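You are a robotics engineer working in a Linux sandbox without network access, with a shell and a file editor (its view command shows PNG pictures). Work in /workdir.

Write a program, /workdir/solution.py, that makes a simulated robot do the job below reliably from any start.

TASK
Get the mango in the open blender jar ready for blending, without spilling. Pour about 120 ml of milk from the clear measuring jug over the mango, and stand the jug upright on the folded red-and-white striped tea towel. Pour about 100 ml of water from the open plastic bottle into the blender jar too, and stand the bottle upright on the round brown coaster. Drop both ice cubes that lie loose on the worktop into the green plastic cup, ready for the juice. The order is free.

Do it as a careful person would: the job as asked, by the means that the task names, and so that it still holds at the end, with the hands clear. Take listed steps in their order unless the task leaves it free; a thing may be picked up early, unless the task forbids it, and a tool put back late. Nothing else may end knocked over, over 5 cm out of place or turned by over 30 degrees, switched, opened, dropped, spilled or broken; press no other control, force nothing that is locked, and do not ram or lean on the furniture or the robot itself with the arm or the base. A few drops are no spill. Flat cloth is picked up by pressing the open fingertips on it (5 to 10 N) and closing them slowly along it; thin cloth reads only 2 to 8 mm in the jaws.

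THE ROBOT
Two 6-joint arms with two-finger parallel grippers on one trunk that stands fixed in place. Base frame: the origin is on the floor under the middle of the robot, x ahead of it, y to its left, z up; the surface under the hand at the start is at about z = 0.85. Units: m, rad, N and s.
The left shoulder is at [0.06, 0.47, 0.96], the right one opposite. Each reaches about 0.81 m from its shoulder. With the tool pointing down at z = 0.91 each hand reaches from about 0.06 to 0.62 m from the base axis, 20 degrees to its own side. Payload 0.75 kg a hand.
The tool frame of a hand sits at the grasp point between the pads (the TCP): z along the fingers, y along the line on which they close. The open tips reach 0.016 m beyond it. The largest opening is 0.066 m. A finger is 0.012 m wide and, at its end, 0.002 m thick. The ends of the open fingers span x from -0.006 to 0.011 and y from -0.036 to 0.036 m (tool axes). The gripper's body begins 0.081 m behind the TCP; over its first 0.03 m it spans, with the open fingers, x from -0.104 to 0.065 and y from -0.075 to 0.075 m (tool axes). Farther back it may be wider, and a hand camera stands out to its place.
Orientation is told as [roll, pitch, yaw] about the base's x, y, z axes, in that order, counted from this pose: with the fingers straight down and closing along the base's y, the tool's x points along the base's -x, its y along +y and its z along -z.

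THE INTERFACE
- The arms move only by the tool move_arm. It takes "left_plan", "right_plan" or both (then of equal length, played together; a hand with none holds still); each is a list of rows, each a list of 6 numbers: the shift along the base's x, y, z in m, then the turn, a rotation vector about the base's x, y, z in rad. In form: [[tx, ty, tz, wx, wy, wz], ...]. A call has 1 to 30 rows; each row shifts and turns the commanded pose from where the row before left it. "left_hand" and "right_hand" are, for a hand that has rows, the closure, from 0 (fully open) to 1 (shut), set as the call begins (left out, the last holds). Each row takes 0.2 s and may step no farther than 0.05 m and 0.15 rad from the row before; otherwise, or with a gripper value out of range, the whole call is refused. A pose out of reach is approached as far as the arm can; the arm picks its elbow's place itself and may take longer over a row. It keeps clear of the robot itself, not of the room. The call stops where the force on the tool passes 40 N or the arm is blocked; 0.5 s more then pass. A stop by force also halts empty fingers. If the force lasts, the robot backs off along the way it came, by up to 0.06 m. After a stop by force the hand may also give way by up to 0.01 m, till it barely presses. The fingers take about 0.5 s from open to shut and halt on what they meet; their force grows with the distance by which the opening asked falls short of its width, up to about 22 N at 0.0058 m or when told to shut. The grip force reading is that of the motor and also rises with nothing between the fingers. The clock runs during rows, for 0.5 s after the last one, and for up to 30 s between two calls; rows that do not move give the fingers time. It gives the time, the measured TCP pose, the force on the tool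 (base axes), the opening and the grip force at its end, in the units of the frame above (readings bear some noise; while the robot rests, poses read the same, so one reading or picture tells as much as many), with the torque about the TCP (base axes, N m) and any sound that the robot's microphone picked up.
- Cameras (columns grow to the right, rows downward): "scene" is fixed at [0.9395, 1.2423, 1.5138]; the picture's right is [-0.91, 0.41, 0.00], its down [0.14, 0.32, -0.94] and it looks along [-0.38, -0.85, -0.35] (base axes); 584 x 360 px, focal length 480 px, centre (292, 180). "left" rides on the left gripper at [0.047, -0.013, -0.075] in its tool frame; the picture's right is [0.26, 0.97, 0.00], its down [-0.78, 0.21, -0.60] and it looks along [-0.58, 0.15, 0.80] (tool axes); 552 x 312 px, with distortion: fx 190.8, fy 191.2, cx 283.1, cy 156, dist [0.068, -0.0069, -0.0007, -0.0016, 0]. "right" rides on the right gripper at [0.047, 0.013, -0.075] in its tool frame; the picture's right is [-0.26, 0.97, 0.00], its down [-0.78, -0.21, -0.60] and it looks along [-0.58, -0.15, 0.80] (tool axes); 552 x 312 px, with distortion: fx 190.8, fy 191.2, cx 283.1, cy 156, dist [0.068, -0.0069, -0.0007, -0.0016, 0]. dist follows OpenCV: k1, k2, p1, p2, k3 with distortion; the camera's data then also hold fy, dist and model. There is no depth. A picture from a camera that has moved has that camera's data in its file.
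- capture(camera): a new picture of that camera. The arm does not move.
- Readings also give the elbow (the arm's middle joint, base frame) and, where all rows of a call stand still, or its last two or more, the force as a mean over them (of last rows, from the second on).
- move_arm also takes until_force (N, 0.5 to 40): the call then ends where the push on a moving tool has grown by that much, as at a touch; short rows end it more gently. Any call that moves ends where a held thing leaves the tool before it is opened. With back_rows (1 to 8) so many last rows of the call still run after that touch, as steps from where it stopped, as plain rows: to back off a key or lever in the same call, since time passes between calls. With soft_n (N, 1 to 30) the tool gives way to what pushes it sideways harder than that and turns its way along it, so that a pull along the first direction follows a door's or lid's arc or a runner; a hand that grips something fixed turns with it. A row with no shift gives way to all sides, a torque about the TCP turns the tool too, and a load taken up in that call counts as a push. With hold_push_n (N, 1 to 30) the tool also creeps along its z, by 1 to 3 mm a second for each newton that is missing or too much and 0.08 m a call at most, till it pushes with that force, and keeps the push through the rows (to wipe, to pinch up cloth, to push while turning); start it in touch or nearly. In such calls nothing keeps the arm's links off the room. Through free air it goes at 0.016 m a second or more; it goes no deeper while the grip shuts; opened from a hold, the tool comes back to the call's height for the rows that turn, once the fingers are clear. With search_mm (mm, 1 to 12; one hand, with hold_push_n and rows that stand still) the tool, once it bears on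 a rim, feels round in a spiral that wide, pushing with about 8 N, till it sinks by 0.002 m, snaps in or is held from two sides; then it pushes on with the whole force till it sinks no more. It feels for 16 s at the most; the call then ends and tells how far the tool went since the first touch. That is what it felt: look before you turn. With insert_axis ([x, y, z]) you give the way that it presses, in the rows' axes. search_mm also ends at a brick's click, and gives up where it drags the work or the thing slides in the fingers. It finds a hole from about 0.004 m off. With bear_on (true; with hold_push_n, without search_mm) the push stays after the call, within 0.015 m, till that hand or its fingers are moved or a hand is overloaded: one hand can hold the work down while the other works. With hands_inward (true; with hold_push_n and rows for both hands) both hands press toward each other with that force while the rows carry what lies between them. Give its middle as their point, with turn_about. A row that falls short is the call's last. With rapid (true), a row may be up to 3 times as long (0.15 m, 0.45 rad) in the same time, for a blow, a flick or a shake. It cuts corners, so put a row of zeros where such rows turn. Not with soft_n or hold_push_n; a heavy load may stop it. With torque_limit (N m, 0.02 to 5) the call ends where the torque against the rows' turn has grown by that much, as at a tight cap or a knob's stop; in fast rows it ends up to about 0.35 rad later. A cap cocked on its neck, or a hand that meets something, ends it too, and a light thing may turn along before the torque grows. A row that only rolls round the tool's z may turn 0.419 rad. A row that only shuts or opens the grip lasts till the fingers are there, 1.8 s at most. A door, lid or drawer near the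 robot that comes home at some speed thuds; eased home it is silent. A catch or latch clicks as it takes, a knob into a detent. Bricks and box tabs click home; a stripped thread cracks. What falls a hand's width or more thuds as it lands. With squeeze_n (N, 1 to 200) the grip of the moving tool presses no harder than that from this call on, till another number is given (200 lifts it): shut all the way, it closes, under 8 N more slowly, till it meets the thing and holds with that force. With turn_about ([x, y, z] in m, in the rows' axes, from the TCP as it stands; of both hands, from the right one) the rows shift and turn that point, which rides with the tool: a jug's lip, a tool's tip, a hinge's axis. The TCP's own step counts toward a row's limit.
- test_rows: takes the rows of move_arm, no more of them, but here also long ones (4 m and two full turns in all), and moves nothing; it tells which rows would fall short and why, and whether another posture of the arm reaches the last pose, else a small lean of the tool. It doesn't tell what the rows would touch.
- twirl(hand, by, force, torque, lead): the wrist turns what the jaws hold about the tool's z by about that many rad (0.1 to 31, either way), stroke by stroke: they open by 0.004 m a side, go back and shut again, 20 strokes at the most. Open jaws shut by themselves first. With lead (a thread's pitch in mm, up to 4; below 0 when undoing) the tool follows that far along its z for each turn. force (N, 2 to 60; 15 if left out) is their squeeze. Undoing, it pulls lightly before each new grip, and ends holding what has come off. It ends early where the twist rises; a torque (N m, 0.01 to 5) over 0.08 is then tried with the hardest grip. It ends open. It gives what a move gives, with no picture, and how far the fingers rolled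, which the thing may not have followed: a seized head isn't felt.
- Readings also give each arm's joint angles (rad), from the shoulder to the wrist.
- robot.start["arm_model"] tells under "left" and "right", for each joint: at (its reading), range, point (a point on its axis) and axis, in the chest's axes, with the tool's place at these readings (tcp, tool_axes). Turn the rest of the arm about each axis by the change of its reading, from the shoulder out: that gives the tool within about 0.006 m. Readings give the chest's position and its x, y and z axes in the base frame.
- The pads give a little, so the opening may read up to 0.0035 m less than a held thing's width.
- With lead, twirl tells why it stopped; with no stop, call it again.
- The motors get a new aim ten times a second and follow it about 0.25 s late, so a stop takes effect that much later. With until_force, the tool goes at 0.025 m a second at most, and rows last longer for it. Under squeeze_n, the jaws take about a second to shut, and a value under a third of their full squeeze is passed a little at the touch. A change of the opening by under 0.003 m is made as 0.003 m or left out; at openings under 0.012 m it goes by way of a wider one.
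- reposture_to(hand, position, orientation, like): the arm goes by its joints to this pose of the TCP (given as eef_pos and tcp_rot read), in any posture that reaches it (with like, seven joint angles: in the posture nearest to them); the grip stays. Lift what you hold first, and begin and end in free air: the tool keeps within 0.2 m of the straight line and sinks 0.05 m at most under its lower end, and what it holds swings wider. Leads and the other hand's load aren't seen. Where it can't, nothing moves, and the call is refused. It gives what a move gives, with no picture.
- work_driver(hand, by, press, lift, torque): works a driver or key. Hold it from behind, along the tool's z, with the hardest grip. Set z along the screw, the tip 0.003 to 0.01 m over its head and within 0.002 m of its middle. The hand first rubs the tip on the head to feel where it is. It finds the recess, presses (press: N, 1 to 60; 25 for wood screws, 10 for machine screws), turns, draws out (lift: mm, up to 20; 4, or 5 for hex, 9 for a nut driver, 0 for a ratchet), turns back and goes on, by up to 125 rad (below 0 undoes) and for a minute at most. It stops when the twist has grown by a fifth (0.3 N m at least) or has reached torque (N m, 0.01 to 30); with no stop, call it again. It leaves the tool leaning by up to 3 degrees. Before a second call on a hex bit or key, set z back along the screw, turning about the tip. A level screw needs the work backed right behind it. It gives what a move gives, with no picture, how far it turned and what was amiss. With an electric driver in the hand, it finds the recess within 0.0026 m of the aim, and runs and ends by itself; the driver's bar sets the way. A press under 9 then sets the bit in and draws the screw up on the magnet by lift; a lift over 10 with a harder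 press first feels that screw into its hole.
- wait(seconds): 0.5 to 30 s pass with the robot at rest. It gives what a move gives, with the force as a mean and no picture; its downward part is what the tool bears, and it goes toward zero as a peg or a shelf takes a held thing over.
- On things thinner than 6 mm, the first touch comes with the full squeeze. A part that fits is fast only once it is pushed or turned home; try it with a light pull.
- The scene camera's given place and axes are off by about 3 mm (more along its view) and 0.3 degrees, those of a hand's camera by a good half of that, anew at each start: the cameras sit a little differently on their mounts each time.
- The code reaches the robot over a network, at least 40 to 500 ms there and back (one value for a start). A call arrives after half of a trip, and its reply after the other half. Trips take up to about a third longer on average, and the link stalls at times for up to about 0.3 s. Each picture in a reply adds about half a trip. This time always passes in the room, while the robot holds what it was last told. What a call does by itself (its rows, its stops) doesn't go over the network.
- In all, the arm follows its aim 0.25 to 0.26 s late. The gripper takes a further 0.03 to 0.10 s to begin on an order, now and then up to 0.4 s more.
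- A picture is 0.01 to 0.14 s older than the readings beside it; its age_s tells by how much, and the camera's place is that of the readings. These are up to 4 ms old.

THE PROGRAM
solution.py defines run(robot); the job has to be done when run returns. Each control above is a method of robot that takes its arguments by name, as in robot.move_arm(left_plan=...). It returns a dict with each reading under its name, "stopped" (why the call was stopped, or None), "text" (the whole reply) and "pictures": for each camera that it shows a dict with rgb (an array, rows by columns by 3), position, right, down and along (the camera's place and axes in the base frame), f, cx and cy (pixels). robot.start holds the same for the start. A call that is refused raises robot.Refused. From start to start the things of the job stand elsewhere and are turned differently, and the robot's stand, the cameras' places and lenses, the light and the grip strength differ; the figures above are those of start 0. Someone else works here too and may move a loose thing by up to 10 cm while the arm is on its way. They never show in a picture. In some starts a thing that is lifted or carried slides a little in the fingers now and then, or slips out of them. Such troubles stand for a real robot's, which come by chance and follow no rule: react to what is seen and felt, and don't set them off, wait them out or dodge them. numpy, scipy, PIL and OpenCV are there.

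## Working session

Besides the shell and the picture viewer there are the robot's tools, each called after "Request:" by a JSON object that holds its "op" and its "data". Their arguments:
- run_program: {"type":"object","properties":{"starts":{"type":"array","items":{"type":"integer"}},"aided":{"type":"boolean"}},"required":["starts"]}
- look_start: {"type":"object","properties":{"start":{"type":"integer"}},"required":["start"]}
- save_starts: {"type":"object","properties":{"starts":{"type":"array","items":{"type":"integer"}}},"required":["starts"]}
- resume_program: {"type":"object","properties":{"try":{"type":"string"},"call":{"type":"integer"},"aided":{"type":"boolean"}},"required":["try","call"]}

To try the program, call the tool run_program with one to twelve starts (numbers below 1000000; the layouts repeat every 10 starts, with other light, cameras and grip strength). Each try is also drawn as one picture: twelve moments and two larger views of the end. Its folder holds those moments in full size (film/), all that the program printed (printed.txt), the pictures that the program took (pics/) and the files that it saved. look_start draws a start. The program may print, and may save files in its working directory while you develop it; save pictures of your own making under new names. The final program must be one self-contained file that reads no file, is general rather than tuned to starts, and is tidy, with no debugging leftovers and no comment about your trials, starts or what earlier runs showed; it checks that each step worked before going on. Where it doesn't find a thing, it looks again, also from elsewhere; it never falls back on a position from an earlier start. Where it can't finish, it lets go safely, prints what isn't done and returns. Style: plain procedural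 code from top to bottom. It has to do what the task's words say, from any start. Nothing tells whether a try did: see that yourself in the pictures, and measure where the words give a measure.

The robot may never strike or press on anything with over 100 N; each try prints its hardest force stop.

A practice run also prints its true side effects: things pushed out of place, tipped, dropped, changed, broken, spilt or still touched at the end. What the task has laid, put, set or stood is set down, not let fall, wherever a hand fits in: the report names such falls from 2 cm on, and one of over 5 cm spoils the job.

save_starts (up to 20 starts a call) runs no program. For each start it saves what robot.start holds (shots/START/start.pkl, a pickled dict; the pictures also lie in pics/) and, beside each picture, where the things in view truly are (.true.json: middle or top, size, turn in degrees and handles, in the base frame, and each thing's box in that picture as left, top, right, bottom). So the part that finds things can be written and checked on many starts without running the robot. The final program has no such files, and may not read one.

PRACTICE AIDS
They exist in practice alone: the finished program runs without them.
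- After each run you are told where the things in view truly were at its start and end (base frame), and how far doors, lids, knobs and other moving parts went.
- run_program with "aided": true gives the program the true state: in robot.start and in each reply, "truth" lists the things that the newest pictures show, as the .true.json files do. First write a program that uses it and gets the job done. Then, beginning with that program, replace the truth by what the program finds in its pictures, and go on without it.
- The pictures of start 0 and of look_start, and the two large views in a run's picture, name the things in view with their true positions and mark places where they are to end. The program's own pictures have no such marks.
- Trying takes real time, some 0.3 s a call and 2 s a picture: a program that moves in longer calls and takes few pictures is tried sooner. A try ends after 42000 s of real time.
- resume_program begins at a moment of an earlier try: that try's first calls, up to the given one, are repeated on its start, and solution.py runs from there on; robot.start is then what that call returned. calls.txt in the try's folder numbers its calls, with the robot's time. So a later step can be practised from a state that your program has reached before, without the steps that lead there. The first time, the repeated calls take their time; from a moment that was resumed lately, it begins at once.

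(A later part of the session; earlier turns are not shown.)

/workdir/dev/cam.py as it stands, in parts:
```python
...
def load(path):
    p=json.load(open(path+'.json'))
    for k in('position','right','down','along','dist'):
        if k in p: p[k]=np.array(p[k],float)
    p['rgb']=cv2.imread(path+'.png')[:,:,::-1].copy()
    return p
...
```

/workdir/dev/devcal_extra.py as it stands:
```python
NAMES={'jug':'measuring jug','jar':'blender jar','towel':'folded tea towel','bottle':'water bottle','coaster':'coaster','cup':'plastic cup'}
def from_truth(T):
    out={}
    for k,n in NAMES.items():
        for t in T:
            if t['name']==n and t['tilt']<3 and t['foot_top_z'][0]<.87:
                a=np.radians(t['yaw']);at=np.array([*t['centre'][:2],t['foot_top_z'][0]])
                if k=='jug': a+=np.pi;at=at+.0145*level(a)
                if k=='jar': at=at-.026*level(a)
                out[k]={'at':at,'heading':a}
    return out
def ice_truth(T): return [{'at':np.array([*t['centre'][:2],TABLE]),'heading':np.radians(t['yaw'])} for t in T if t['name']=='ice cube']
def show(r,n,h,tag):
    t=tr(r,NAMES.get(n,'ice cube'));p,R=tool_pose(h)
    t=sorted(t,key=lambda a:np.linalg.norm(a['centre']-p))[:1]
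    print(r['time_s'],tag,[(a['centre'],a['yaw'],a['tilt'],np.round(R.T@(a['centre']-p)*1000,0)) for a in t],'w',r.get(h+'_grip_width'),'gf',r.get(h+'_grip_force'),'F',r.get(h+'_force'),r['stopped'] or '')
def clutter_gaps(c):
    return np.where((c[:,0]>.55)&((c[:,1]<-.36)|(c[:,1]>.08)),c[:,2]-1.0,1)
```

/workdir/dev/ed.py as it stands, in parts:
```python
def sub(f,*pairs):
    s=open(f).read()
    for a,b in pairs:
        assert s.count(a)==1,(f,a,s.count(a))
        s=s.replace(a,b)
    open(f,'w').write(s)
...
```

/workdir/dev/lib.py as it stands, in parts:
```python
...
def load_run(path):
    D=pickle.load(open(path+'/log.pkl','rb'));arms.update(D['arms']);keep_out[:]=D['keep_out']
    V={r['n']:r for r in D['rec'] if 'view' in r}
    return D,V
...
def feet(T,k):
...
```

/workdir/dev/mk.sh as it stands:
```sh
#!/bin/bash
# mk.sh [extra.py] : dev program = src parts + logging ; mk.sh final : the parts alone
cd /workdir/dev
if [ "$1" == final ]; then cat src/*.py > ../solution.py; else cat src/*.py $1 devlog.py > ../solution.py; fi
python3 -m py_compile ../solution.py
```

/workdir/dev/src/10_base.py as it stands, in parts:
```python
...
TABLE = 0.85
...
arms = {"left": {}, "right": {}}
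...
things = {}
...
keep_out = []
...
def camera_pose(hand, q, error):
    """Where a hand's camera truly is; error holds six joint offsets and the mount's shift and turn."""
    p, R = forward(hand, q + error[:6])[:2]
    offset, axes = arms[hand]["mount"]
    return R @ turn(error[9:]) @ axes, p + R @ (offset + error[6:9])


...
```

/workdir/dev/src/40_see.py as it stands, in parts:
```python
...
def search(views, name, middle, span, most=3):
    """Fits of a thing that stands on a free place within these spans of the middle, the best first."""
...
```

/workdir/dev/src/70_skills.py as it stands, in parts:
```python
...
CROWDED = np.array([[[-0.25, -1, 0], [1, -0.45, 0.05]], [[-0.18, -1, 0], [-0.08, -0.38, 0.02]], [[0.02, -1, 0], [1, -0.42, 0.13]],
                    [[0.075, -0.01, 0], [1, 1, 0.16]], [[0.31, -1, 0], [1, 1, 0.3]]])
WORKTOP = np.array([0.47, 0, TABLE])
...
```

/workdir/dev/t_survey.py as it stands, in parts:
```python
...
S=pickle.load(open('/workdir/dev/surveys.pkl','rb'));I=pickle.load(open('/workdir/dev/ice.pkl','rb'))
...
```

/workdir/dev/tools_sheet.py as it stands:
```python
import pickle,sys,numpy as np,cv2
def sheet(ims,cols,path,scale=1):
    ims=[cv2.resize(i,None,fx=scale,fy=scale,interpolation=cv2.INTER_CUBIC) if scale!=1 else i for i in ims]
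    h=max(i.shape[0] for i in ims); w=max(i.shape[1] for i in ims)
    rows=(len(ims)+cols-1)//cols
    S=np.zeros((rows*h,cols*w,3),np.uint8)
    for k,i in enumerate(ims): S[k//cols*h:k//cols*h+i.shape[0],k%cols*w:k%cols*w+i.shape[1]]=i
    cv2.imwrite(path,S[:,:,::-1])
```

```bash
cd /workdir/dev; cat src/70_skills.py; cat fake.py ed.py anom.sh
```

```text
# ---------------------------------------------------------------- looking round

# Postures in which either hand's camera shows the worktop from all sides, from well above all that stands on it.
SURVEY = np.array([[0.40, -0.45, 1.74, -0.03, 1.94, -0.31], [0.01, 0.14, 1.12, 0.16, 2.11, -1.34],
                   [0.48, 0.15, 1.17, -0.26, 1.43, -0.08], [0.51, -0.21, 1.29, 0.20, 1.75, 0.76],
                   [1.27, -0.14, 1.53, -0.26, 1.92, 0.70], [0.85, 0.20, 1.07, 0.11, 1.65, -0.43],
                   [1.15, 0.14, 0.94, 0.11, 1.79, 0.67], [1.17, 0.45, 0.73, 0.15, 1.49, 0.85]])
# Corners of the crowded parts of the worktop, counted from the jar: both sides, behind it, and along the wall.
CROWDED = np.array([[[-0.25, -1, 0], [1, -0.45, 0.05]], [[-0.18, -1, 0], [-0.08, -0.38, 0.02]], [[0.02, -1, 0], [1, -0.42, 0.13]],
                    [[0.075, -0.01, 0], [1, 1, 0.16]], [[0.31, -1, 0], [1, 1, 0.3]]])
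WORKTOP = np.array([0.47, 0, TABLE])


def go_home(robot, hand):
    goal = arms[hand]["home"] + arms[hand]["error"][:6]
    if np.abs(true_joints(hand) - goal).max() > 0.1:
        travel(robot, hand, [{"path": [goal]}], "its rest")


def survey(robot):
    """Calibrates the arms and finds the things of the job, with a second round of pictures if one is missing."""
    views = [make_view(robot.start["pictures"][hand], hand) for hand in arms]
    names = ("jar", "cup", "coaster", "towel", "bottle", "jug")
    for offset in (0, [-0.12, 0, -0.05, 0, -0.1, 0.4]):
        for hand, arm in arms.items():
            for posture in SURVEY + offset:
                hop(robot, hand, posture + arm["error"][:6])
                views.append(look(robot, hand))
            hop(robot, hand, arm["home"] + arm["error"][:6])
        calibrate(views)
        things.clear()
        for name in names:
            fits = search(views, name, WORKTOP, (0.3, 0.6), 2)
            if fits and fits[0]["score"] > CONVINCING[name]:
                things[name] = fits[0]
        if len(things) == len(names):
            break
    if "jar" in things:
        things["jar"]["heading"] = -np.pi / 2
        keep_out[:] = things["jar"]["at"] + CROWDED
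    if "jug" in things:
        things["jug"]["heading"] = spout_heading(views, things["jug"]["at"])[0]
    for found in search(views, "ice", WORKTOP - [0.08, 0, 0], (0.2, 0.45), 8):
        if found["score"] > 0.6 * CONVINCING["ice"] and is_free("ice", found["at"]) and len(cubes()) < 2:
            note_cube(found)


def note_cube(found):
    things[next(name for name in map("ice cube {}".format, count(1)) if name not in things)] = found


def view_of(robot, hand, name, at=None, earlier=()):
    """Takes the hand to where it sees a thing well, or else a place where it may be, and gives the picture."""
    at = things[name]["at"] if at is None else at
    options = viewing_options(hand, kind_of(name), at, surroundings(hand, name), earlier)
    travel(robot, hand, choose(hand, options, surroundings(hand), OPEN, 0.035), f"a view of the {name}")
    return look(robot, hand)


def locate(robot, hand, name, with_spout=False):
    """Looks at a thing afresh, from more sides where one view leaves a doubt."""
    views = []
    for _ in range(5):
        views.append(view_of(robot, hand, name, earlier=views))
        if recognise(views[-3:], name, with_spout):
            return
    raise Trouble(f"the {name} isn't found")


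def finds_new_cube(robot, view, spot):
    """Whether a view shows a loose cube near this spot that wasn't known; a second view has to bear it out."""
    for found in search([view], "ice", spot, (0.13, 0.13))[:2]:
        if found["score"] > CONVINCING["ice"]:
            found = fit([view_of(robot, view["hand"], "ice", found["at"], [view])], "ice", found["at"])
            if found["score"] > CONVINCING["ice"] and is_free("ice", found["at"]):
                note_cube(found)
                return True
    return False


def search_for_ice(robot):
    """Looks over the worktop from near by, part by part, till an ice cube shows."""
    for x, y in product((-0.16, 0), (0.1, 0.28, 0.46, -0.08, -0.26)):
        spot, hand = WORKTOP + [x, y, 0], "left" if y > 0 else "right"
        go_home(robot, OTHER[hand])
        with suppress(Trouble):
            if finds_new_cube(robot, view_of(robot, hand, "ice", spot), spot):
                return
    raise Trouble("no ice cube is found")


# ---------------------------------------------------------------- taking and putting down

def pass_through(robot, hand, poses):
    for pose in poses:
        move(robot, hand, pose, 0.015)
        settle(robot, hand, pose)


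def grasps(hand, name):
    return choose(hand, grasp_options(name), surroundings(hand, name), HOLDS[kind_of(name)][0], -0.004)


def allow_for_slide(robot, hand):
    """Looks how far a held bottle has slid down in the fingers, notes its new seat and gives that distance."""
    load, (p, R) = arms[hand]["load"], tool_pose(hand)
    if load["name"] != "bottle":
        return 0.0
    drop = label_drop(look(robot, hand), p + R @ load["foot"], R @ load["axes"])
    if drop is None:
        raise Trouble("the bottle's label isn't seen in the fingers")
    if drop < 0.005:
        return 0.0
    load["foot"] -= drop * load["axes"][:, 2]
    load["skin"][:, :3] -= drop * load["axes"][:, 2]
    return drop


def check_hold(robot, hand):
    """Stands a bottle down for a new grip if it has slid so far that one more slide would lose it."""
    if allow_for_slide(robot, hand) > 0.018:
        put_back(robot, hand)
        raise Trouble("the bottle slid in the fingers")


def pick_up(robot, hand, name):
    """Finds a thing, checks from close by that it is still there, grasps it and lifts it a little."""
    opening, squeeze, least, greatest = HOLDS[kind_of(name)]
    for _ in range(4):
        go_home(robot, OTHER[hand])
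        locate(robot, hand, name, with_spout=name == "jug")
        planned, way = things[name]["at"], travel(robot, hand, grasps(hand, name), f"the {name}")
        settle(robot, hand, way["poses"][0], 0.005)
        view = view_of(robot, OTHER[hand], name) if name == "jug" else look(robot, hand)
        if not is_in_place(view, name, refine=view["hand"] == hand):
            continue
        poses = [(p + things[name]["at"] - planned, R) for p, R in way["poses"]]
        grip(robot, hand, opening, rows=1)
        pass_through(robot, hand, poses[1:])
        grip(robot, hand, 0, rows=6, squeeze_n=squeeze)
        if least < arms[hand]["width"] < greatest:
            set_load(hand, name, things[name]["at"], rot_z(things[name]["heading"]))
            p, R = tool_pose(hand)
            pass_through(robot, hand, [(p + 0.04 * UP, R)])
            return check_hold(robot, hand)
        grip(robot, hand, opening)
        pass_through(robot, hand, poses[-2::-1])
        grip(robot, hand, OPEN)
    raise Trouble(f"the {name} can't be grasped")


def lower_to_touch(robot, hand, pose):
    """Lowers the load toward this pose in short steps, till something bears it.

    The arm also stands still while it takes up its joints' friction, so a halt counts only with a push beyond
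    that of sinking freely.
    """
    move(robot, hand, (pose[0] + 0.04 * UP, pose[1]), 0.01)
    heights, sinking = [tool_pose(hand)[0][2]], []
    while heights[-1] > pose[0][2] - 0.03 and len(heights) < 40:
        push = note(robot.move_arm(**{hand + "_plan": [[0, 0, -0.004, 0, 0, 0], [0.0] * 6]}))[hand + "_force"][2]
        heights.append(tool_pose(hand)[0][2])
        if len(heights) > 3 and heights[-4] - heights[-1] > 0.0105:
            sinking.append(push)
        elif heights[-2] - heights[-1] < 0.002 and push > (np.median(sinking) + 4 if sinking else 14):
            return True
    return False


def set_down(robot, hand, way):
    """Stands the held thing below where it hovers, lets go and draws the hand away."""
    load = arms[hand]["load"]
    settle(robot, hand, way["poses"][0])
    if not lower_to_touch(robot, hand, way["poses"][1]):
        pass_through(robot, hand, way["poses"][:1])
        raise Trouble(f"nothing bears the {load['name']}")
    grip(robot, hand, HOLDS[kind_of(load["name"])][0])
    p, R = tool_pose(hand)
    things[load["name"]].update(at=way["foot"], heading=heading_of(R @ load["axes"][:, 0]))
    arms[hand]["load"] = None
    for point, _ in way["poses"][2:]:
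        move(robot, hand, (point + p - way["poses"][1][0], R), 0.012)
    grip(robot, hand, OPEN)


def stand_on(robot, hand, mat):
    """Stands the held vessel on the middle of a mat, which the other hand watches."""
    watcher, load = OTHER[hand], arms[hand]["load"]
    for _ in range(4):
        go_home(robot, watcher)
        allow_for_slide(robot, hand)
        options = standing_options(load, things[mat]["at"] + HEIGHT[mat] * UP)
        way = travel(robot, hand, choose(hand, options, surroundings(hand), load["width"]), f"the {mat}")
        if is_in_place(view_of(robot, watcher, mat), mat, refine=False):
            return set_down(robot, hand, way)
        locate(robot, watcher, mat)
    raise Trouble(f"the {mat} doesn't stay in its place")


def put_back(robot, hand):
    """Stands what the hand holds on the worktop, as near as can be to where it was taken from."""
    load = arms[hand]["load"]
    go_home(robot, OTHER[hand])
    options = [dict(option, cost=20 * np.linalg.norm(shift))
               for shift in grid([0, 0.05], [-0.05, 0, 0.05])
               for option in standing_options(load, things[load["name"]]["at"] + shift)]
    set_down(robot, hand, travel(robot, hand, choose(hand, options, surroundings(hand), load["width"]), "a free place"))


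def drop_in_cup(robot, hand):
    """Lets the held cube go in the cup's mouth."""
    load = arms[hand]["load"]
    for _ in range(4):
        go_home(robot, OTHER[hand])
        planned = things["cup"]["at"]
        way = travel(robot, hand, choose(hand, dropping_options(load), surroundings(hand, "cup"), load["width"]), "the cup")
        if is_in_place(look(robot, hand), "cup"):
            poses = [(p + things["cup"]["at"] - planned, R) for p, R in way["poses"]]
            pass_through(robot, hand, poses[1:])
            arms[hand]["load"] = None
            del things[load["name"]]
            grip(robot, hand, load["width"] + 0.011)
            pass_through(robot, hand, poses[-2::-1])
            return grip(robot, hand, OPEN)
        locate(robot, OTHER[hand], "cup")
    raise Trouble("the cup doesn't stay in its place")


# ---------------------------------------------------------------- pouring

# For each vessel, in degrees: a tilt at which nothing runs yet, the steepest, the longest step; and the ml per degree.
TILTS = {"bottle": (68, 102, 2.0, 22), "jug": (46, 88, 3.5, 13)}


def get_ready_to_pour(robot, hand):
    """Brings the vessel above the jar and the other hand to where it sees the level; gives the way to pour."""
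    watcher, load = OTHER[hand], arms[hand]["load"]
    for _ in range(3):
        go_home(robot, watcher)
        for way in choose(hand, pouring_options(load), surroundings(hand), load["width"]):
            room = surroundings(watcher)
            room["balls"] = np.vstack([arm_balls(hand, q, load["width"])[0] for q in way["path"][::2]])
            places = choose(watcher, watching_options(watcher, room), room, OPEN, 0.02)
            if places and find_route(hand, way["path"][0]):
                break
        else:
            raise Trouble(f"there is no room to pour from the {load['name']}")
        travel(robot, hand, [way], "the jar")
        if is_in_place(view_of(robot, watcher, "jar"), "jar", refine=False):
            travel(robot, watcher, places, "a view of the level")
            if is_in_place(look(robot, watcher), "jar"):
                check_hold(robot, hand)
                return way
        locate(robot, watcher, "jar")
    raise Trouble("the jar doesn't stay in its place")


def tip(robot, hand, way, start, end, pace, rest=1):
    """Tips the vessel from one tilt to another, by about pace degrees a row."""
    tilts = np.radians(start + (end - start) * eased(int(abs(end - start) / pace) + 2))
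    follow(robot, hand, [pouring_pose(arms[hand]["load"], way["heading"], way["twist"], t) for t in tilts], rest)


def pour(robot, job, others):
    """Pours what is still missing of the job's amount and keeps count; others is what the other jobs have added."""
    hand, watcher = job["hand"], OTHER[job["hand"]]
    way = get_ready_to_pour(robot, hand)
    tilt, steepest, longest, ml_per_degree = TILTS[job["vessel"]]
    height = jar_level(look(robot, watcher))
    bias = np.clip(height - np.interp(others + job["poured"], *JAR_SCALE.T[::-1]), -0.006, 0.006)
    zero = np.interp(height - bias, *JAR_SCALE.T) - job["poured"]

    def measure():
        job["poured"] = float(np.interp(jar_level(look(robot, watcher)) - bias, *JAR_SCALE.T) - zero)

    now = 10
    try:
        while job["poured"] < job["amount"] - 6 and tilt < steepest:
            tip(robot, hand, way, now, tilt, 2.2)
            now, then = tilt, 0.0
            if allow_for_slide(robot, hand):
                move(robot, hand, pouring_pose(arms[hand]["load"], way["heading"], way["twist"], np.radians(tilt)), 0.008)
            while tilt < steepest:
                before = job["poured"]
                measure()
                rate, then = max(job["poured"] - before, 0) / (arms[hand]["time"] - then), arms[hand]["time"]
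                if job["poured"] + 1.8 * rate > job["amount"]:
                    break
                tilt += np.clip(0.55 * (job["amount"] + 8 - job["poured"] - 4 * rate) / ml_per_degree, 0, longest)
                tip(robot, hand, way, now, tilt, 0.7, rest=3)
                now = tilt
            tip(robot, hand, way, now, tilt - 9, 3, rest=8)
            now = tilt - 9
            measure()
    finally:
        if arms[hand]["load"]:
            tip(robot, hand, way, now, 10, 2.5)
    measure()
    job["tipped fully"] = tilt >= steepest

"""Offline planning check: fake robot + fake perception. usage: fake.py first last  (>=10: random layouts)"""
import sys,pickle,time,numpy as np,glob,types,io,contextlib
def layout(s,S):
    T=pickle.load(open('/workdir/dev/layouts.pkl','rb'))[1][s%10];exec(open('/workdir/dev/devcal_extra.py').read().split('def show')[0],S.__dict__)
    th=S.from_truth(T)
    for k,t in enumerate(S.ice_truth(T)): th[f'ice cube {k+1}']=t
    if s>=10:
        r=np.random.default_rng(s);jar=th['jar']['at']
        box=dict(jug=(-.2,-.12,-.3,-.2),cup=(-.22,-.12,-.09,.0),bottle=(-.2,-.02,.12,.3),coaster=(-.15,-.05,.26,.42),towel=(.05,.16,-.29,-.22));box['ice cube 1']=box['ice cube 2']=(-.24,-.05,-.07,.2)
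        rad=dict(jug=.06,cup=.036,bottle=.032,coaster=.05,towel=.1,jar=.062,ice=.016)
        while True:
            for k,b in box.items(): th[k]=dict(at=jar+[r.uniform(b[0],b[1]),r.uniform(b[2],b[3]),0],heading=r.uniform(-3.14,3.14))
            P=[(t['at'],rad[k.split()[0]],k) for k,t in th.items()]+[(th['jug']['at']-.085*S.level(th['jug']['heading']),.02,'jug'),(jar+[0,-.09,0],.02,'jar')]
            if all(np.linalg.norm(a[0]-b[0])>a[1]+b[1]+.02 for a in P for b in P if a[2]!=b[2]): break
    return th
def trial(s,verbose=False):
    S=types.ModuleType('s')
    for f in sorted(glob.glob('/workdir/dev/src/*.py')): exec(compile(open(f).read(),f,'exec'),S.__dict__)
    th=layout(s,S)
    class Fake:
        class Refused(Exception):pass
        def __init__(s_):
            s_.start=pickle.load(open(f'/workdir/shots/{s%10}/start.pkl','rb'));s_.r=dict(s_.start);s_.q={h:S.read_joints(s_.r,h) for h in S.arms};s_.rows=s_.hops=s_.pics=0;s_.cmd={}
        def move_arm(s_,**k):
            for h in S.arms:
                p,R=S.forward(h,s_.q[h])[:2]
                if h+'_hand' in k:
                    p_=min((n for n in S.things if n.split()[0] in S.HOLDS),key=lambda n:np.linalg.norm(S.things[n]['at']+(.08 if 'ice' not in n else 0)*S.UP-(.0965*S.level(S.things[n]['heading']) if n=='jug' else 0)-p))
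                    s_.r[h+'_grip_width']=max(.066*(1-k[h+'_hand']),dict(jug=.009,bottle=.054).get(p_,.022))
                pl=k.get(h+'_plan',[]);assert len(pl)<=30
                for row in pl:
                    assert np.linalg.norm(row[:3])<=.05 and np.linalg.norm(row[3:])<=.15,row
                    L=S.arms[h]['load']
                    if L and len(pl)==2 and row[2]==-.004 and (p+R@L['foot'])[2]<.862: continue
                    p=p+row[:3];R=S.turn(row[3:])@R;s_.q[h]=S.inverse(h,p,R,s_.q[h]);s_.rows+=1
                s_.r[h+'_joint angles']=np.insert(s_.q[h],2,0)
            s_.r['stopped']=None;s_.r['time_s']+=1;return dict(s_.r)
        def reposture_to(s_,hand,position,orientation,like):
            s_.q[hand]=np.delete(like,2);s_.r[hand+'_joint angles']=like;s_.hops+=1;return dict(s_.r)
        def wait(s_,seconds): return dict(s_.r)
    f=Fake();peak={}
    def look(robot,h):
        f.pics+=1;f.r['time_s']+=1;R,t=S.camera_pose(h,S.arms[h]['q'],S.arms[h]['error']);return dict(R=R,t=t,time=f.r['time_s'],hand=h)
    def content(v):
        h=S.OTHER[v['hand']];L=S.arms[h]['load'];t=np.degrees(np.arccos((S.tool_pose(h)[1]@L['axes'])[2,2]));peak[h]=max(peak.get(h,0),(t-85)*22 if h=='left' else (t-67)*12);return np.interp(sum(peak.values()),*S.JAR_SCALE.T[::-1])
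    def survey(robot):
        S.things.update({k:dict(t) for k,t in th.items()});S.keep_out[:]=th['jar']['at']+S.CROWDED
    S.look,S.jar_level,S.survey=look,content,survey;S.is_in_place=S.recognise=lambda *a,**k:True;S.finds_new_cube=lambda *a:False
    tv=S.travel
    def travel(robot,h,options,purpose):
        n=f.hops;o=tv(robot,h,options,purpose)
        if verbose: sys.stderr.write('  %s -> %s hops %d cost %.2f gap %.3f q %s\n'%(h,purpose,f.hops-n,o.get('cost',0),o.get('gap',0),o['path'][0].round(1)))
        return o
    S.travel=travel
    fo=S.follow
    def follow(robot,h,poses,*a,**k):
        if verbose and S.joint_path(h,poses,S.true_joints(h)) is None:
            import traceback;q=S.true_joints(h);P=[q]
            for p in poses:
                n=S.inverse(h,*p,P[-1])
                if n is None:break
                P.append(n)
            sys.stderr.write('FOLLOW FAILS %s %d/%d\n%s\n'%([x.name for x in traceback.extract_stack()][-5:],len(P)-1,len(poses),np.array(P).round(2)[[0,len(P)//2,-2,-1]]))
        return fo(robot,h,poses,*a,**k)
    S.follow=follow
    t0=time.time();o=io.StringIO()
    with contextlib.redirect_stdout(o):
        try: S.run(f)
        except Exception as e:
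            import traceback;print('CRASH',repr(e),[(x.name,x.lineno) for x in traceback.extract_tb(e.__traceback__)][1:])
    msgs=list(dict.fromkeys(l for l in o.getvalue().splitlines() if not l.startswith(('{','Poured','Done'))))
    j=th['jug'];return f"{s} jug {(j['at']-th['jar']['at'])[:2].round(2)} handle {np.degrees(S.wrap(j['heading']+np.pi)):.0f} hops {f.hops} pics {f.pics} t {time.time()-t0:.0f} {msgs or ''}",bool(msgs)
if __name__=='__main__':
    a=int(sys.argv[1])
    if len(sys.argv)==2: print(trial(a,True)[0])
    else:
        from multiprocessing import Pool
        with Pool(2) as P: R=P.map(trial,range(a,int(sys.argv[2])),1)
        for l,bad in R:
            if bad or len(R)<=10:print(l)
        print(sum(b for _,b in R),'of',len(R),'had trouble')
def sub(f,*pairs):
    s=open(f).read()
    for a,b in pairs:
        assert s.count(a)==1,(f,a,s.count(a))
        s=s.replace(a,b)
    open(f,'w').write(s)
def cut(f,a,b,new):
    s=open(f).read();i=s.index(a);j=s.index(b,i) if b else len(s)
    open(f,'w').write(s[:i]+new+s[j:])
#!/bin/bash
# anom.sh runprefix : unusual lines in the logs
for d in /workdir/runs/$1*; do echo "== $(basename $d) $(tail -1 $d/log.txt)"; grep -E "TROUBLE|REFUSED|STOPPED|TRUE MOVE|SOUND|place\? .* False|recognise .* False|touch False|Traceback" $d/log.txt | cut -c1-${2:-150}; grep -E "grip (left|right) 0 " $d/log.txt | awk '{printf "%s:%s ", $1, $7}'; echo; grep "TRUE ICE" $d/log.txt | awk '{printf "%s:%s%s%s ", $1,$5,$6,$7}'; echo; done
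```

```bash
cd /workdir/dev; export OMP_NUM_THREADS=1 OPENBLAS_NUM_THREADS=1; ls /tmp/*.py 2>/dev/null | head; python3 - <<'E'
from ed import *
sub('fake.py',("""                    if L and len(pl)==2 and row[2]==-.004 and (p+R@L['foot'])[2]<.862: continue
""","""                    if L and len(pl)==2 and row[2]==-.004:
                        down=(p+R@L['foot'])[2]<.862;s_.r[h+'_force']=[0,0,20. if down else 3.]
                        if down: continue
"""),("S.finds_new_cube=lambda *a:False","S.finds_new_cube=lambda *a:False;S.label_drop=lambda *a:0.0"))
E
time python3 fake.py 0 10; cat t_survey.py; cat lib.py
```

```text
/tmp/a1.py
/tmp/a2.py
/tmp/a3.py
/tmp/a4.py
/tmp/a5.py
/tmp/a6.py
/tmp/a7.py
/tmp/a8.py
/tmp/a9.py
/tmp/b1.py
0 jug [-0.17 -0.26] handle 98 hops 57 pics 67 t 9 
1 jug [-0.2  -0.31] handle 84 hops 54 pics 67 t 11 
2 jug [-0.15 -0.25] handle 158 hops 57 pics 67 t 8 
3 jug [-0.17 -0.22] handle -31 hops 56 pics 67 t 9 
4 jug [-0.17 -0.25] handle 97 hops 52 pics 67 t 9 
5 jug [-0.14 -0.26] handle -40 hops 48 pics 67 t 11 
6 jug [-0.15 -0.21] handle 173 hops 54 pics 67 t 8 
7 jug [-0.17 -0.28] handle 130 hops 57 pics 67 t 8 
8 jug [-0.18 -0.3 ] handle -9 hops 54 pics 67 t 9 
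9 jug [-0.14 -0.29] handle 124 hops 61 pics 67 t 9 
0 of 10 had trouble
"""survey detection on all stored surveys: t_survey.py [kinds]"""
exec(open('/workdir/dev/lib.py').read())
from multiprocessing import Pool
S=pickle.load(open('/workdir/dev/surveys.pkl','rb'));I=pickle.load(open('/workdir/dev/ice.pkl','rb'))
kinds=sys.argv[1:] or ["jar", "cup", "coaster", "towel", "bottle", "jug","ice"]
def job(key):
    if key in S: arms.update(S[key]['arms']);V=S[key]['views'];T=S[key]['T']
    else:
        arms.update(I[key]['arms']);V=[e['view'] for e in I[key]['views'][:16]];T=S[int(key.split('start')[1])%10]['T']
    things.clear();keep_out[:]=[];o='%-12s'%key
    for k in ["jar", "cup", "coaster", "towel", "bottle", "jug","ice"]:
        tr=feet(T,k);t0=time.process_time()
        if k not in kinds:
            if k!='ice': things[k]=dict(at=np.r_[tr[0][0][:2],TABLE],heading=0)
            continue
        if k=='ice': keep_out[:]=things['jar']['at']+CROWDED
        F=search(V,k,WORKTOP-[.08,0,0],(.2,.45),8) if k=='ice' else search(V,k,WORKTOP,(.3,.6),2)
        o+=' %s(%.0fs)'%(k[:3],time.process_time()-t0);shown=[]
        for f in F:
            if any(np.linalg.norm(f['at']-p)<.015 for p in shown) or len(shown)>3: continue
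            shown.append(f['at']);e=min(np.linalg.norm((f['at']-t[0])[:2]) for t in tr)
            o+=' %.2f'%f['score']+('[%.0f]'%(e*1000) if e<.025 else 'X%s'%((f['at']-things.get('jar',f)['at'])[:2].round(2) if f['score']>.2 else ''))
        if F and k!='ice': things[k]=F[0]
    return o
if __name__=='__main__':
    with Pool(2) as p:
        for o in p.imap(job,list(S)+list(I)): print(o,flush=True)
import glob,pickle,sys,time
sys.path.insert(0,"/workdir/dev")
for f in sorted(glob.glob('/workdir/dev/src/*.py')): exec(compile(open(f).read(),f,'exec'))
from tools_sheet import sheet
np.set_printoptions(suppress=True,linewidth=200,precision=4)
def load_survey(path):
    D=pickle.load(open(path,'rb'))
    for h in arms: arms[h].clear(); set_up_arm(D['start'],h)
    views=[];T={}
    for l in D['log']:
        arms[l['h']]['q']=read_joints(l['r'],l['h']);views.append(make_view(l['pic'],l['h']))
        for t in l['truth'] or []: T[(t['name'],tuple(t['centre']))]=t
    return D,views,list(T.values())
def truth(T,n): return [t for t in T if t['name']==n]
def ortho(v,o,a,b,ra,rb,mm=4,grid=10):
    s=np.arange(ra[0],ra[1],1/mm);t=np.arange(rb[1],rb[0],-1/mm)
    P=np.array(o)+s[None,:,None]*.001*np.array(a)+t[:,None,None]*.001*np.array(b)
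    u=project(v,P).astype(np.float32);im=cv2.remap(v['rgb'],u[...,0],u[...,1],cv2.INTER_CUBIC).copy()
    if grid:
      for x in range(-300,300,grid):
        for y in range(-300,300,grid):
            if ra[0]<=x<ra[1] and rb[0]<y<=rb[1]:
                c=(int((x-ra[0])*mm),int((rb[1]-y)*mm));cv2.circle(im,c,2 if x%50==0 and y%50==0 else 1,(255,0,255),-1)
                if x==(ra[0]//grid+1)*grid and y%20==0: cv2.putText(im,str(y),c,0,.4,(200,0,0))
                if y==(rb[0]//grid+1)*grid and x%20==0: cv2.putText(im,str(x),c,0,.4,(200,0,0))
    return im
def unwrap(v,c,rad,zs,angs):
    """rows: heights zs (top first), columns: angles from the direction toward the camera"""
    a0=np.arctan2(*(v['t']-c)[[1,0]]);A=a0+np.radians(angs)[None];Z=np.asarray(zs)[:,None];r=rad(Z)
    P=np.stack([c[0]+r*np.cos(A),c[1]+r*np.sin(A),c[2]+Z+0*A],-1)
    u=project(v,P).astype(np.float32);return cv2.remap(v['rgb'],u[...,0],u[...,1],cv2.INTER_CUBIC)
def load_run(path):
    D=pickle.load(open(path+'/log.pkl','rb'));arms.update(D['arms']);keep_out[:]=D['keep_out']
    V={r['n']:r for r in D['rec'] if 'view' in r}
    return D,V
def draw(view,kind=None,at=None,heading=0,zoom=2):
    im=cv2.resize(view['rgb'],None,fx=zoom,fy=zoom,interpolation=cv2.INTER_CUBIC)
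    if kind:
        for c,body,top in LOOKS[kind]:
            P,_=outline(view['t'],at+body@rot_z(heading).T)
            for p,u in zip(P,project(view,P)):
                cv2.circle(im,tuple(int(x) for x in (u+.5)*zoom),1,(255,0,255) if p[2]<at[2]+top else (0,255,255),-1)
    return im
def save(ims,path,cols=2):
    h,w=ims[0].shape[:2];ims=[cv2.resize(i,(w,h)) for i in ims]+[np.zeros_like(ims[0])]*(-len(ims)%cols)
    cv2.imwrite(path,np.vstack([np.hstack(ims[k:k+cols]) for k in range(0,len(ims),cols)])[...,::-1])
_N={'jug': 'measuring jug', 'jar': 'blender jar', 'towel': 'folded tea towel', 'bottle': 'water bottle', 'coaster': 'coaster', 'cup': 'plastic cup', 'ice': 'ice cube'}
def feet(T,k):
    out=[]
    for t in T or []:
        if t['name']==_N[k]:
            a=np.radians(t['yaw']);at=np.array([*t['centre'][:2],t['foot_top_z'][0]])
            if k=='jug': a+=np.pi;at=at+.0145*level(a)
            if k=='jar': at=at-.026*level(a)
            out.append((at,a))
    return out

def at_height(view, pixels, z):
    rays = undistort(view, pixels) @ view["R"].T
    return view["t"] + rays * ((z - view["t"][2]) / np.minimum(rays[:, 2], -1e-3))[:, None]
real	0m48.499s
user	1m31.239s
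sys	0m0.288s
```

```bash
cd /workdir/dev; export OMP_NUM_THREADS=1 OPENBLAS_NUM_THREADS=1; ls -la *.pkl ../runs/021_start30/ ../runs/004_start0; df -h /workdir; du -sh /workdir/runs; ./mk.sh; wc -l ../solution.py
```

```text
-rw-r--r-- 1 agent agent 33027 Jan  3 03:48 layouts.pkl

../runs/004_start0:
total 11060
drwxr-xr-x  2 agent agent     4096 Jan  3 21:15 .
drwxr-xr-x 68 agent agent     4096 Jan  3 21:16 ..
-rw-r--r--  1 agent agent 10054996 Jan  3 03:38 cal.pkl
-rw-r--r--  1 agent agent      613 Jan  1  1970 calls.txt
-rw-r--r--  1 agent agent  1252549 Jan  1  1970 film.png
-rw-r--r--  1 agent agent        0 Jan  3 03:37 printed.txt
-rw-r--r--  1 agent agent     3290 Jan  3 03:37 solution.py

../runs/021_start30/:
total 38592
drwxr-xr-x  2 agent agent     4096 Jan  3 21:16 .
drwxr-xr-x 68 agent agent     4096 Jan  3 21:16 ..
-rw-r--r--  1 agent agent     5956 Jan  1  1970 calls.txt
-rw-r--r--  1 agent agent  1337531 Jan  1  1970 film.png
-rw-r--r--  1 agent agent 38074599 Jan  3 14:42 log.pkl
-rw-r--r--  1 agent agent     8096 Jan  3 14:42 log.txt
-rw-r--r--  1 agent agent       52 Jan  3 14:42 printed.txt
-rw-r--r--  1 agent agent    69796 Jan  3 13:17 solution.py
Filesystem      Size  Used Avail Use% Mounted on
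/dev/vda        252G  2.6G   79G   4% /
1.1G	/workdir/runs
1470 ../solution.py
```

```bash
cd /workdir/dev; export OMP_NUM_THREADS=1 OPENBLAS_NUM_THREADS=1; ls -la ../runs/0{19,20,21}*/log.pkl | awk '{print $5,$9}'
cat > t_survey.py <<'E'
"""survey detection on logged surveys: t_survey.py 'runglob' [kinds]"""
exec(open('/workdir/dev/lib.py').read())
from multiprocessing import Pool
L=pickle.load(open('/workdir/dev/layouts.pkl','rb'))[1]
kinds=sys.argv[2:] or ["jar", "cup", "coaster", "towel", "bottle", "jug","ice"]
def job(key):
    D,V=load_run(key);V=[r['view'] for r in V.values()][:16];T=L[int(key.split('start')[1])%10]
    things.clear();keep_out[:]=[];o='%-12s'%key.split('/')[-1]
    for k in ["jar", "cup", "coaster", "towel", "bottle", "jug","ice"]:
        tr=feet(T,k);t0=time.process_time()
        if k not in kinds:
            if k!='ice': things[k]=dict(at=np.r_[tr[0][0][:2],TABLE],heading=0)
            continue
        if k=='ice': keep_out[:]=things['jar']['at']+CROWDED
        F=search(V,k,WORKTOP-[.08,0,0],(.2,.45),8) if k=='ice' else search(V,k,WORKTOP,(.3,.6),2)
        o+=' %s(%.0fs)'%(k[:3],time.process_time()-t0);shown=[]
        for f in F:
            if any(np.linalg.norm(f['at']-p)<.015 for p in shown) or len(shown)>3: continue
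            shown.append(f['at']);e=min(np.linalg.norm((f['at']-t[0])[:2]) for t in tr)
            o+=' %.2f'%f['score']+('[%.0f]'%(e*1000) if e<.025 else 'X%s'%((f['at']-things.get('jar',f)['at'])[:2].round(2) if f['score']>.2 else ''))
        if F and k!='ice': things[k]=F[0]
    return o
if __name__=='__main__':
    with Pool(2) as p:
        for o in p.imap(job,[f[:-8] for f in sorted(glob.glob('/workdir/runs/'+sys.argv[1]+'/log.pkl'))]): print(o,flush=True)
E
time python3 t_survey.py '02[01]*' jug
```

```text
37694242 ../runs/019_start10/log.pkl
40360697 ../runs/019_start12/log.pkl
39287247 ../runs/019_start14/log.pkl
39211162 ../runs/019_start16/log.pkl
39342139 ../runs/020_start20/log.pkl
39877287 ../runs/020_start22/log.pkl
40345566 ../runs/020_start23/log.pkl
40863394 ../runs/020_start24/log.pkl
40829777 ../runs/020_start25/log.pkl
39774184 ../runs/020_start26/log.pkl
39302771 ../runs/020_start28/log.pkl
38074599 ../runs/021_start30/log.pkl
38571445 ../runs/021_start31/log.pkl
40147489 ../runs/021_start33/log.pkl
38607080 ../runs/021_start34/log.pkl
40134553 ../runs/021_start36/log.pkl
40689283 ../runs/021_start37/log.pkl
39612557 ../runs/021_start38/log.pkl
38588792 ../runs/021_start39/log.pkl
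020_start20  jug(2s) 0.20[5] 0.18[19]
020_start22  jug(2s) 0.22[22] 0.21X[0.21 0.11]
020_start23  jug(2s) 0.26[11]
020_start24  jug(2s) 0.19[11] 0.16X
020_start25  jug(2s) 0.31[1]
020_start26  jug(2s) 0.17X 0.16[11]
020_start28  jug(2s) 0.18[3]
021_start30  jug(2s) 0.25[5] 0.20[20]
021_start31  jug(2s) 0.17[20] 0.12X
021_start33  jug(2s) 0.23[9]
021_start34  jug(2s) 0.17[4]
021_start36  jug(2s) 0.20[10] 0.18X
021_start37  jug(2s) 0.25[16] 0.16X
021_start38  jug(2s) 0.22[9]
021_start39  jug(2s) 0.19X 0.12X
real	0m16.557s
user	0m29.412s
sys	0m1.127s
```

```bash
cd /workdir/dev; export OMP_NUM_THREADS=1 OPENBLAS_NUM_THREADS=1; python3 - <<'E'
from ed import *
sub('t_survey.py',("    things.clear();keep_out[:]=[]","    for v in V: v['R'],v['t']=camera_pose(v['hand'],v['q'],arms[v['hand']]['error'])\n    things.clear();keep_out[:]=[]"))
E
time python3 t_survey.py '02[01]*' jug; grep -h "^      jug" ../runs/02[01]*/log.txt | head -20
```

```text
020_start20  jug(2s) 0.36[5]
020_start22  jug(2s) 0.46[4]
020_start23  jug(2s) 0.53[6] 0.23X[0.21 0.1 ]
020_start24  jug(2s) 0.48[1] 0.18X
020_start25  jug(2s) 0.60[4] 0.13X
020_start26  jug(2s) 0.45[3] 0.16X
020_start28  jug(2s) 0.54[8]
021_start30  jug(2s) 0.46[3]
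021_start31  jug(2s) 0.47[1] 0.09X
021_start33  jug(2s) 0.58[6] 0.10X
021_start34  jug(2s) 0.49[1] 0.17X
021_start36  jug(2s) 0.43[1] 0.20X
021_start37  jug(2s) 0.47[3] 0.18X
021_start38  jug(2s) 0.53[8]
021_start39  jug(2s) 0.40[5]
      jug [ 0.311 -0.152] 0.36 [err 5 1 1deg] 
      jug [ 0.28  -0.258] 0.59 [err 1 -0 -1deg] 
      jug [ 0.328 -0.255] 0.49 [err -2 -4 0deg] 
      jug [ 0.304 -0.169] 0.53 [err -6 1 0deg] 
      jug [ 0.36  -0.252] 0.47 [err 0 -1 0deg] 
      jug [ 0.335 -0.26 ] 0.62 [err -2 2 1deg] 
      jug [ 0.382 -0.162] 0.45 [err 1 -3 -2deg] 
      jug [ 0.358 -0.223] 0.49 [err -3 4 0deg] 
      jug [ 0.291 -0.342] 0.54 [err -8 2 0deg] 
      jug [ 0.335 -0.242] 0.39 [err -1 -7 -1deg] 
      jug [ 0.309 -0.152] 0.44 [no truth] 
      jug [ 0.28  -0.256] 0.47 [no truth] 
      jug [ 0.33  -0.255] 0.44 [no truth] 
      jug [ 0.303 -0.168] 0.58 [no truth] 
      jug [ 0.36  -0.251] 0.50 [no truth] 
      jug [ 0.336 -0.258] 0.56 [no truth] 
      jug [ 0.381 -0.16 ] 0.43 [no truth] 
      jug [ 0.358 -0.226] 0.49 [no truth] 
      jug [ 0.29  -0.342] 0.56 [no truth] 
      jug [ 0.336 -0.24 ] 0.40 [no truth] 
real	0m16.881s
user	0m30.330s
sys	0m0.834s
```

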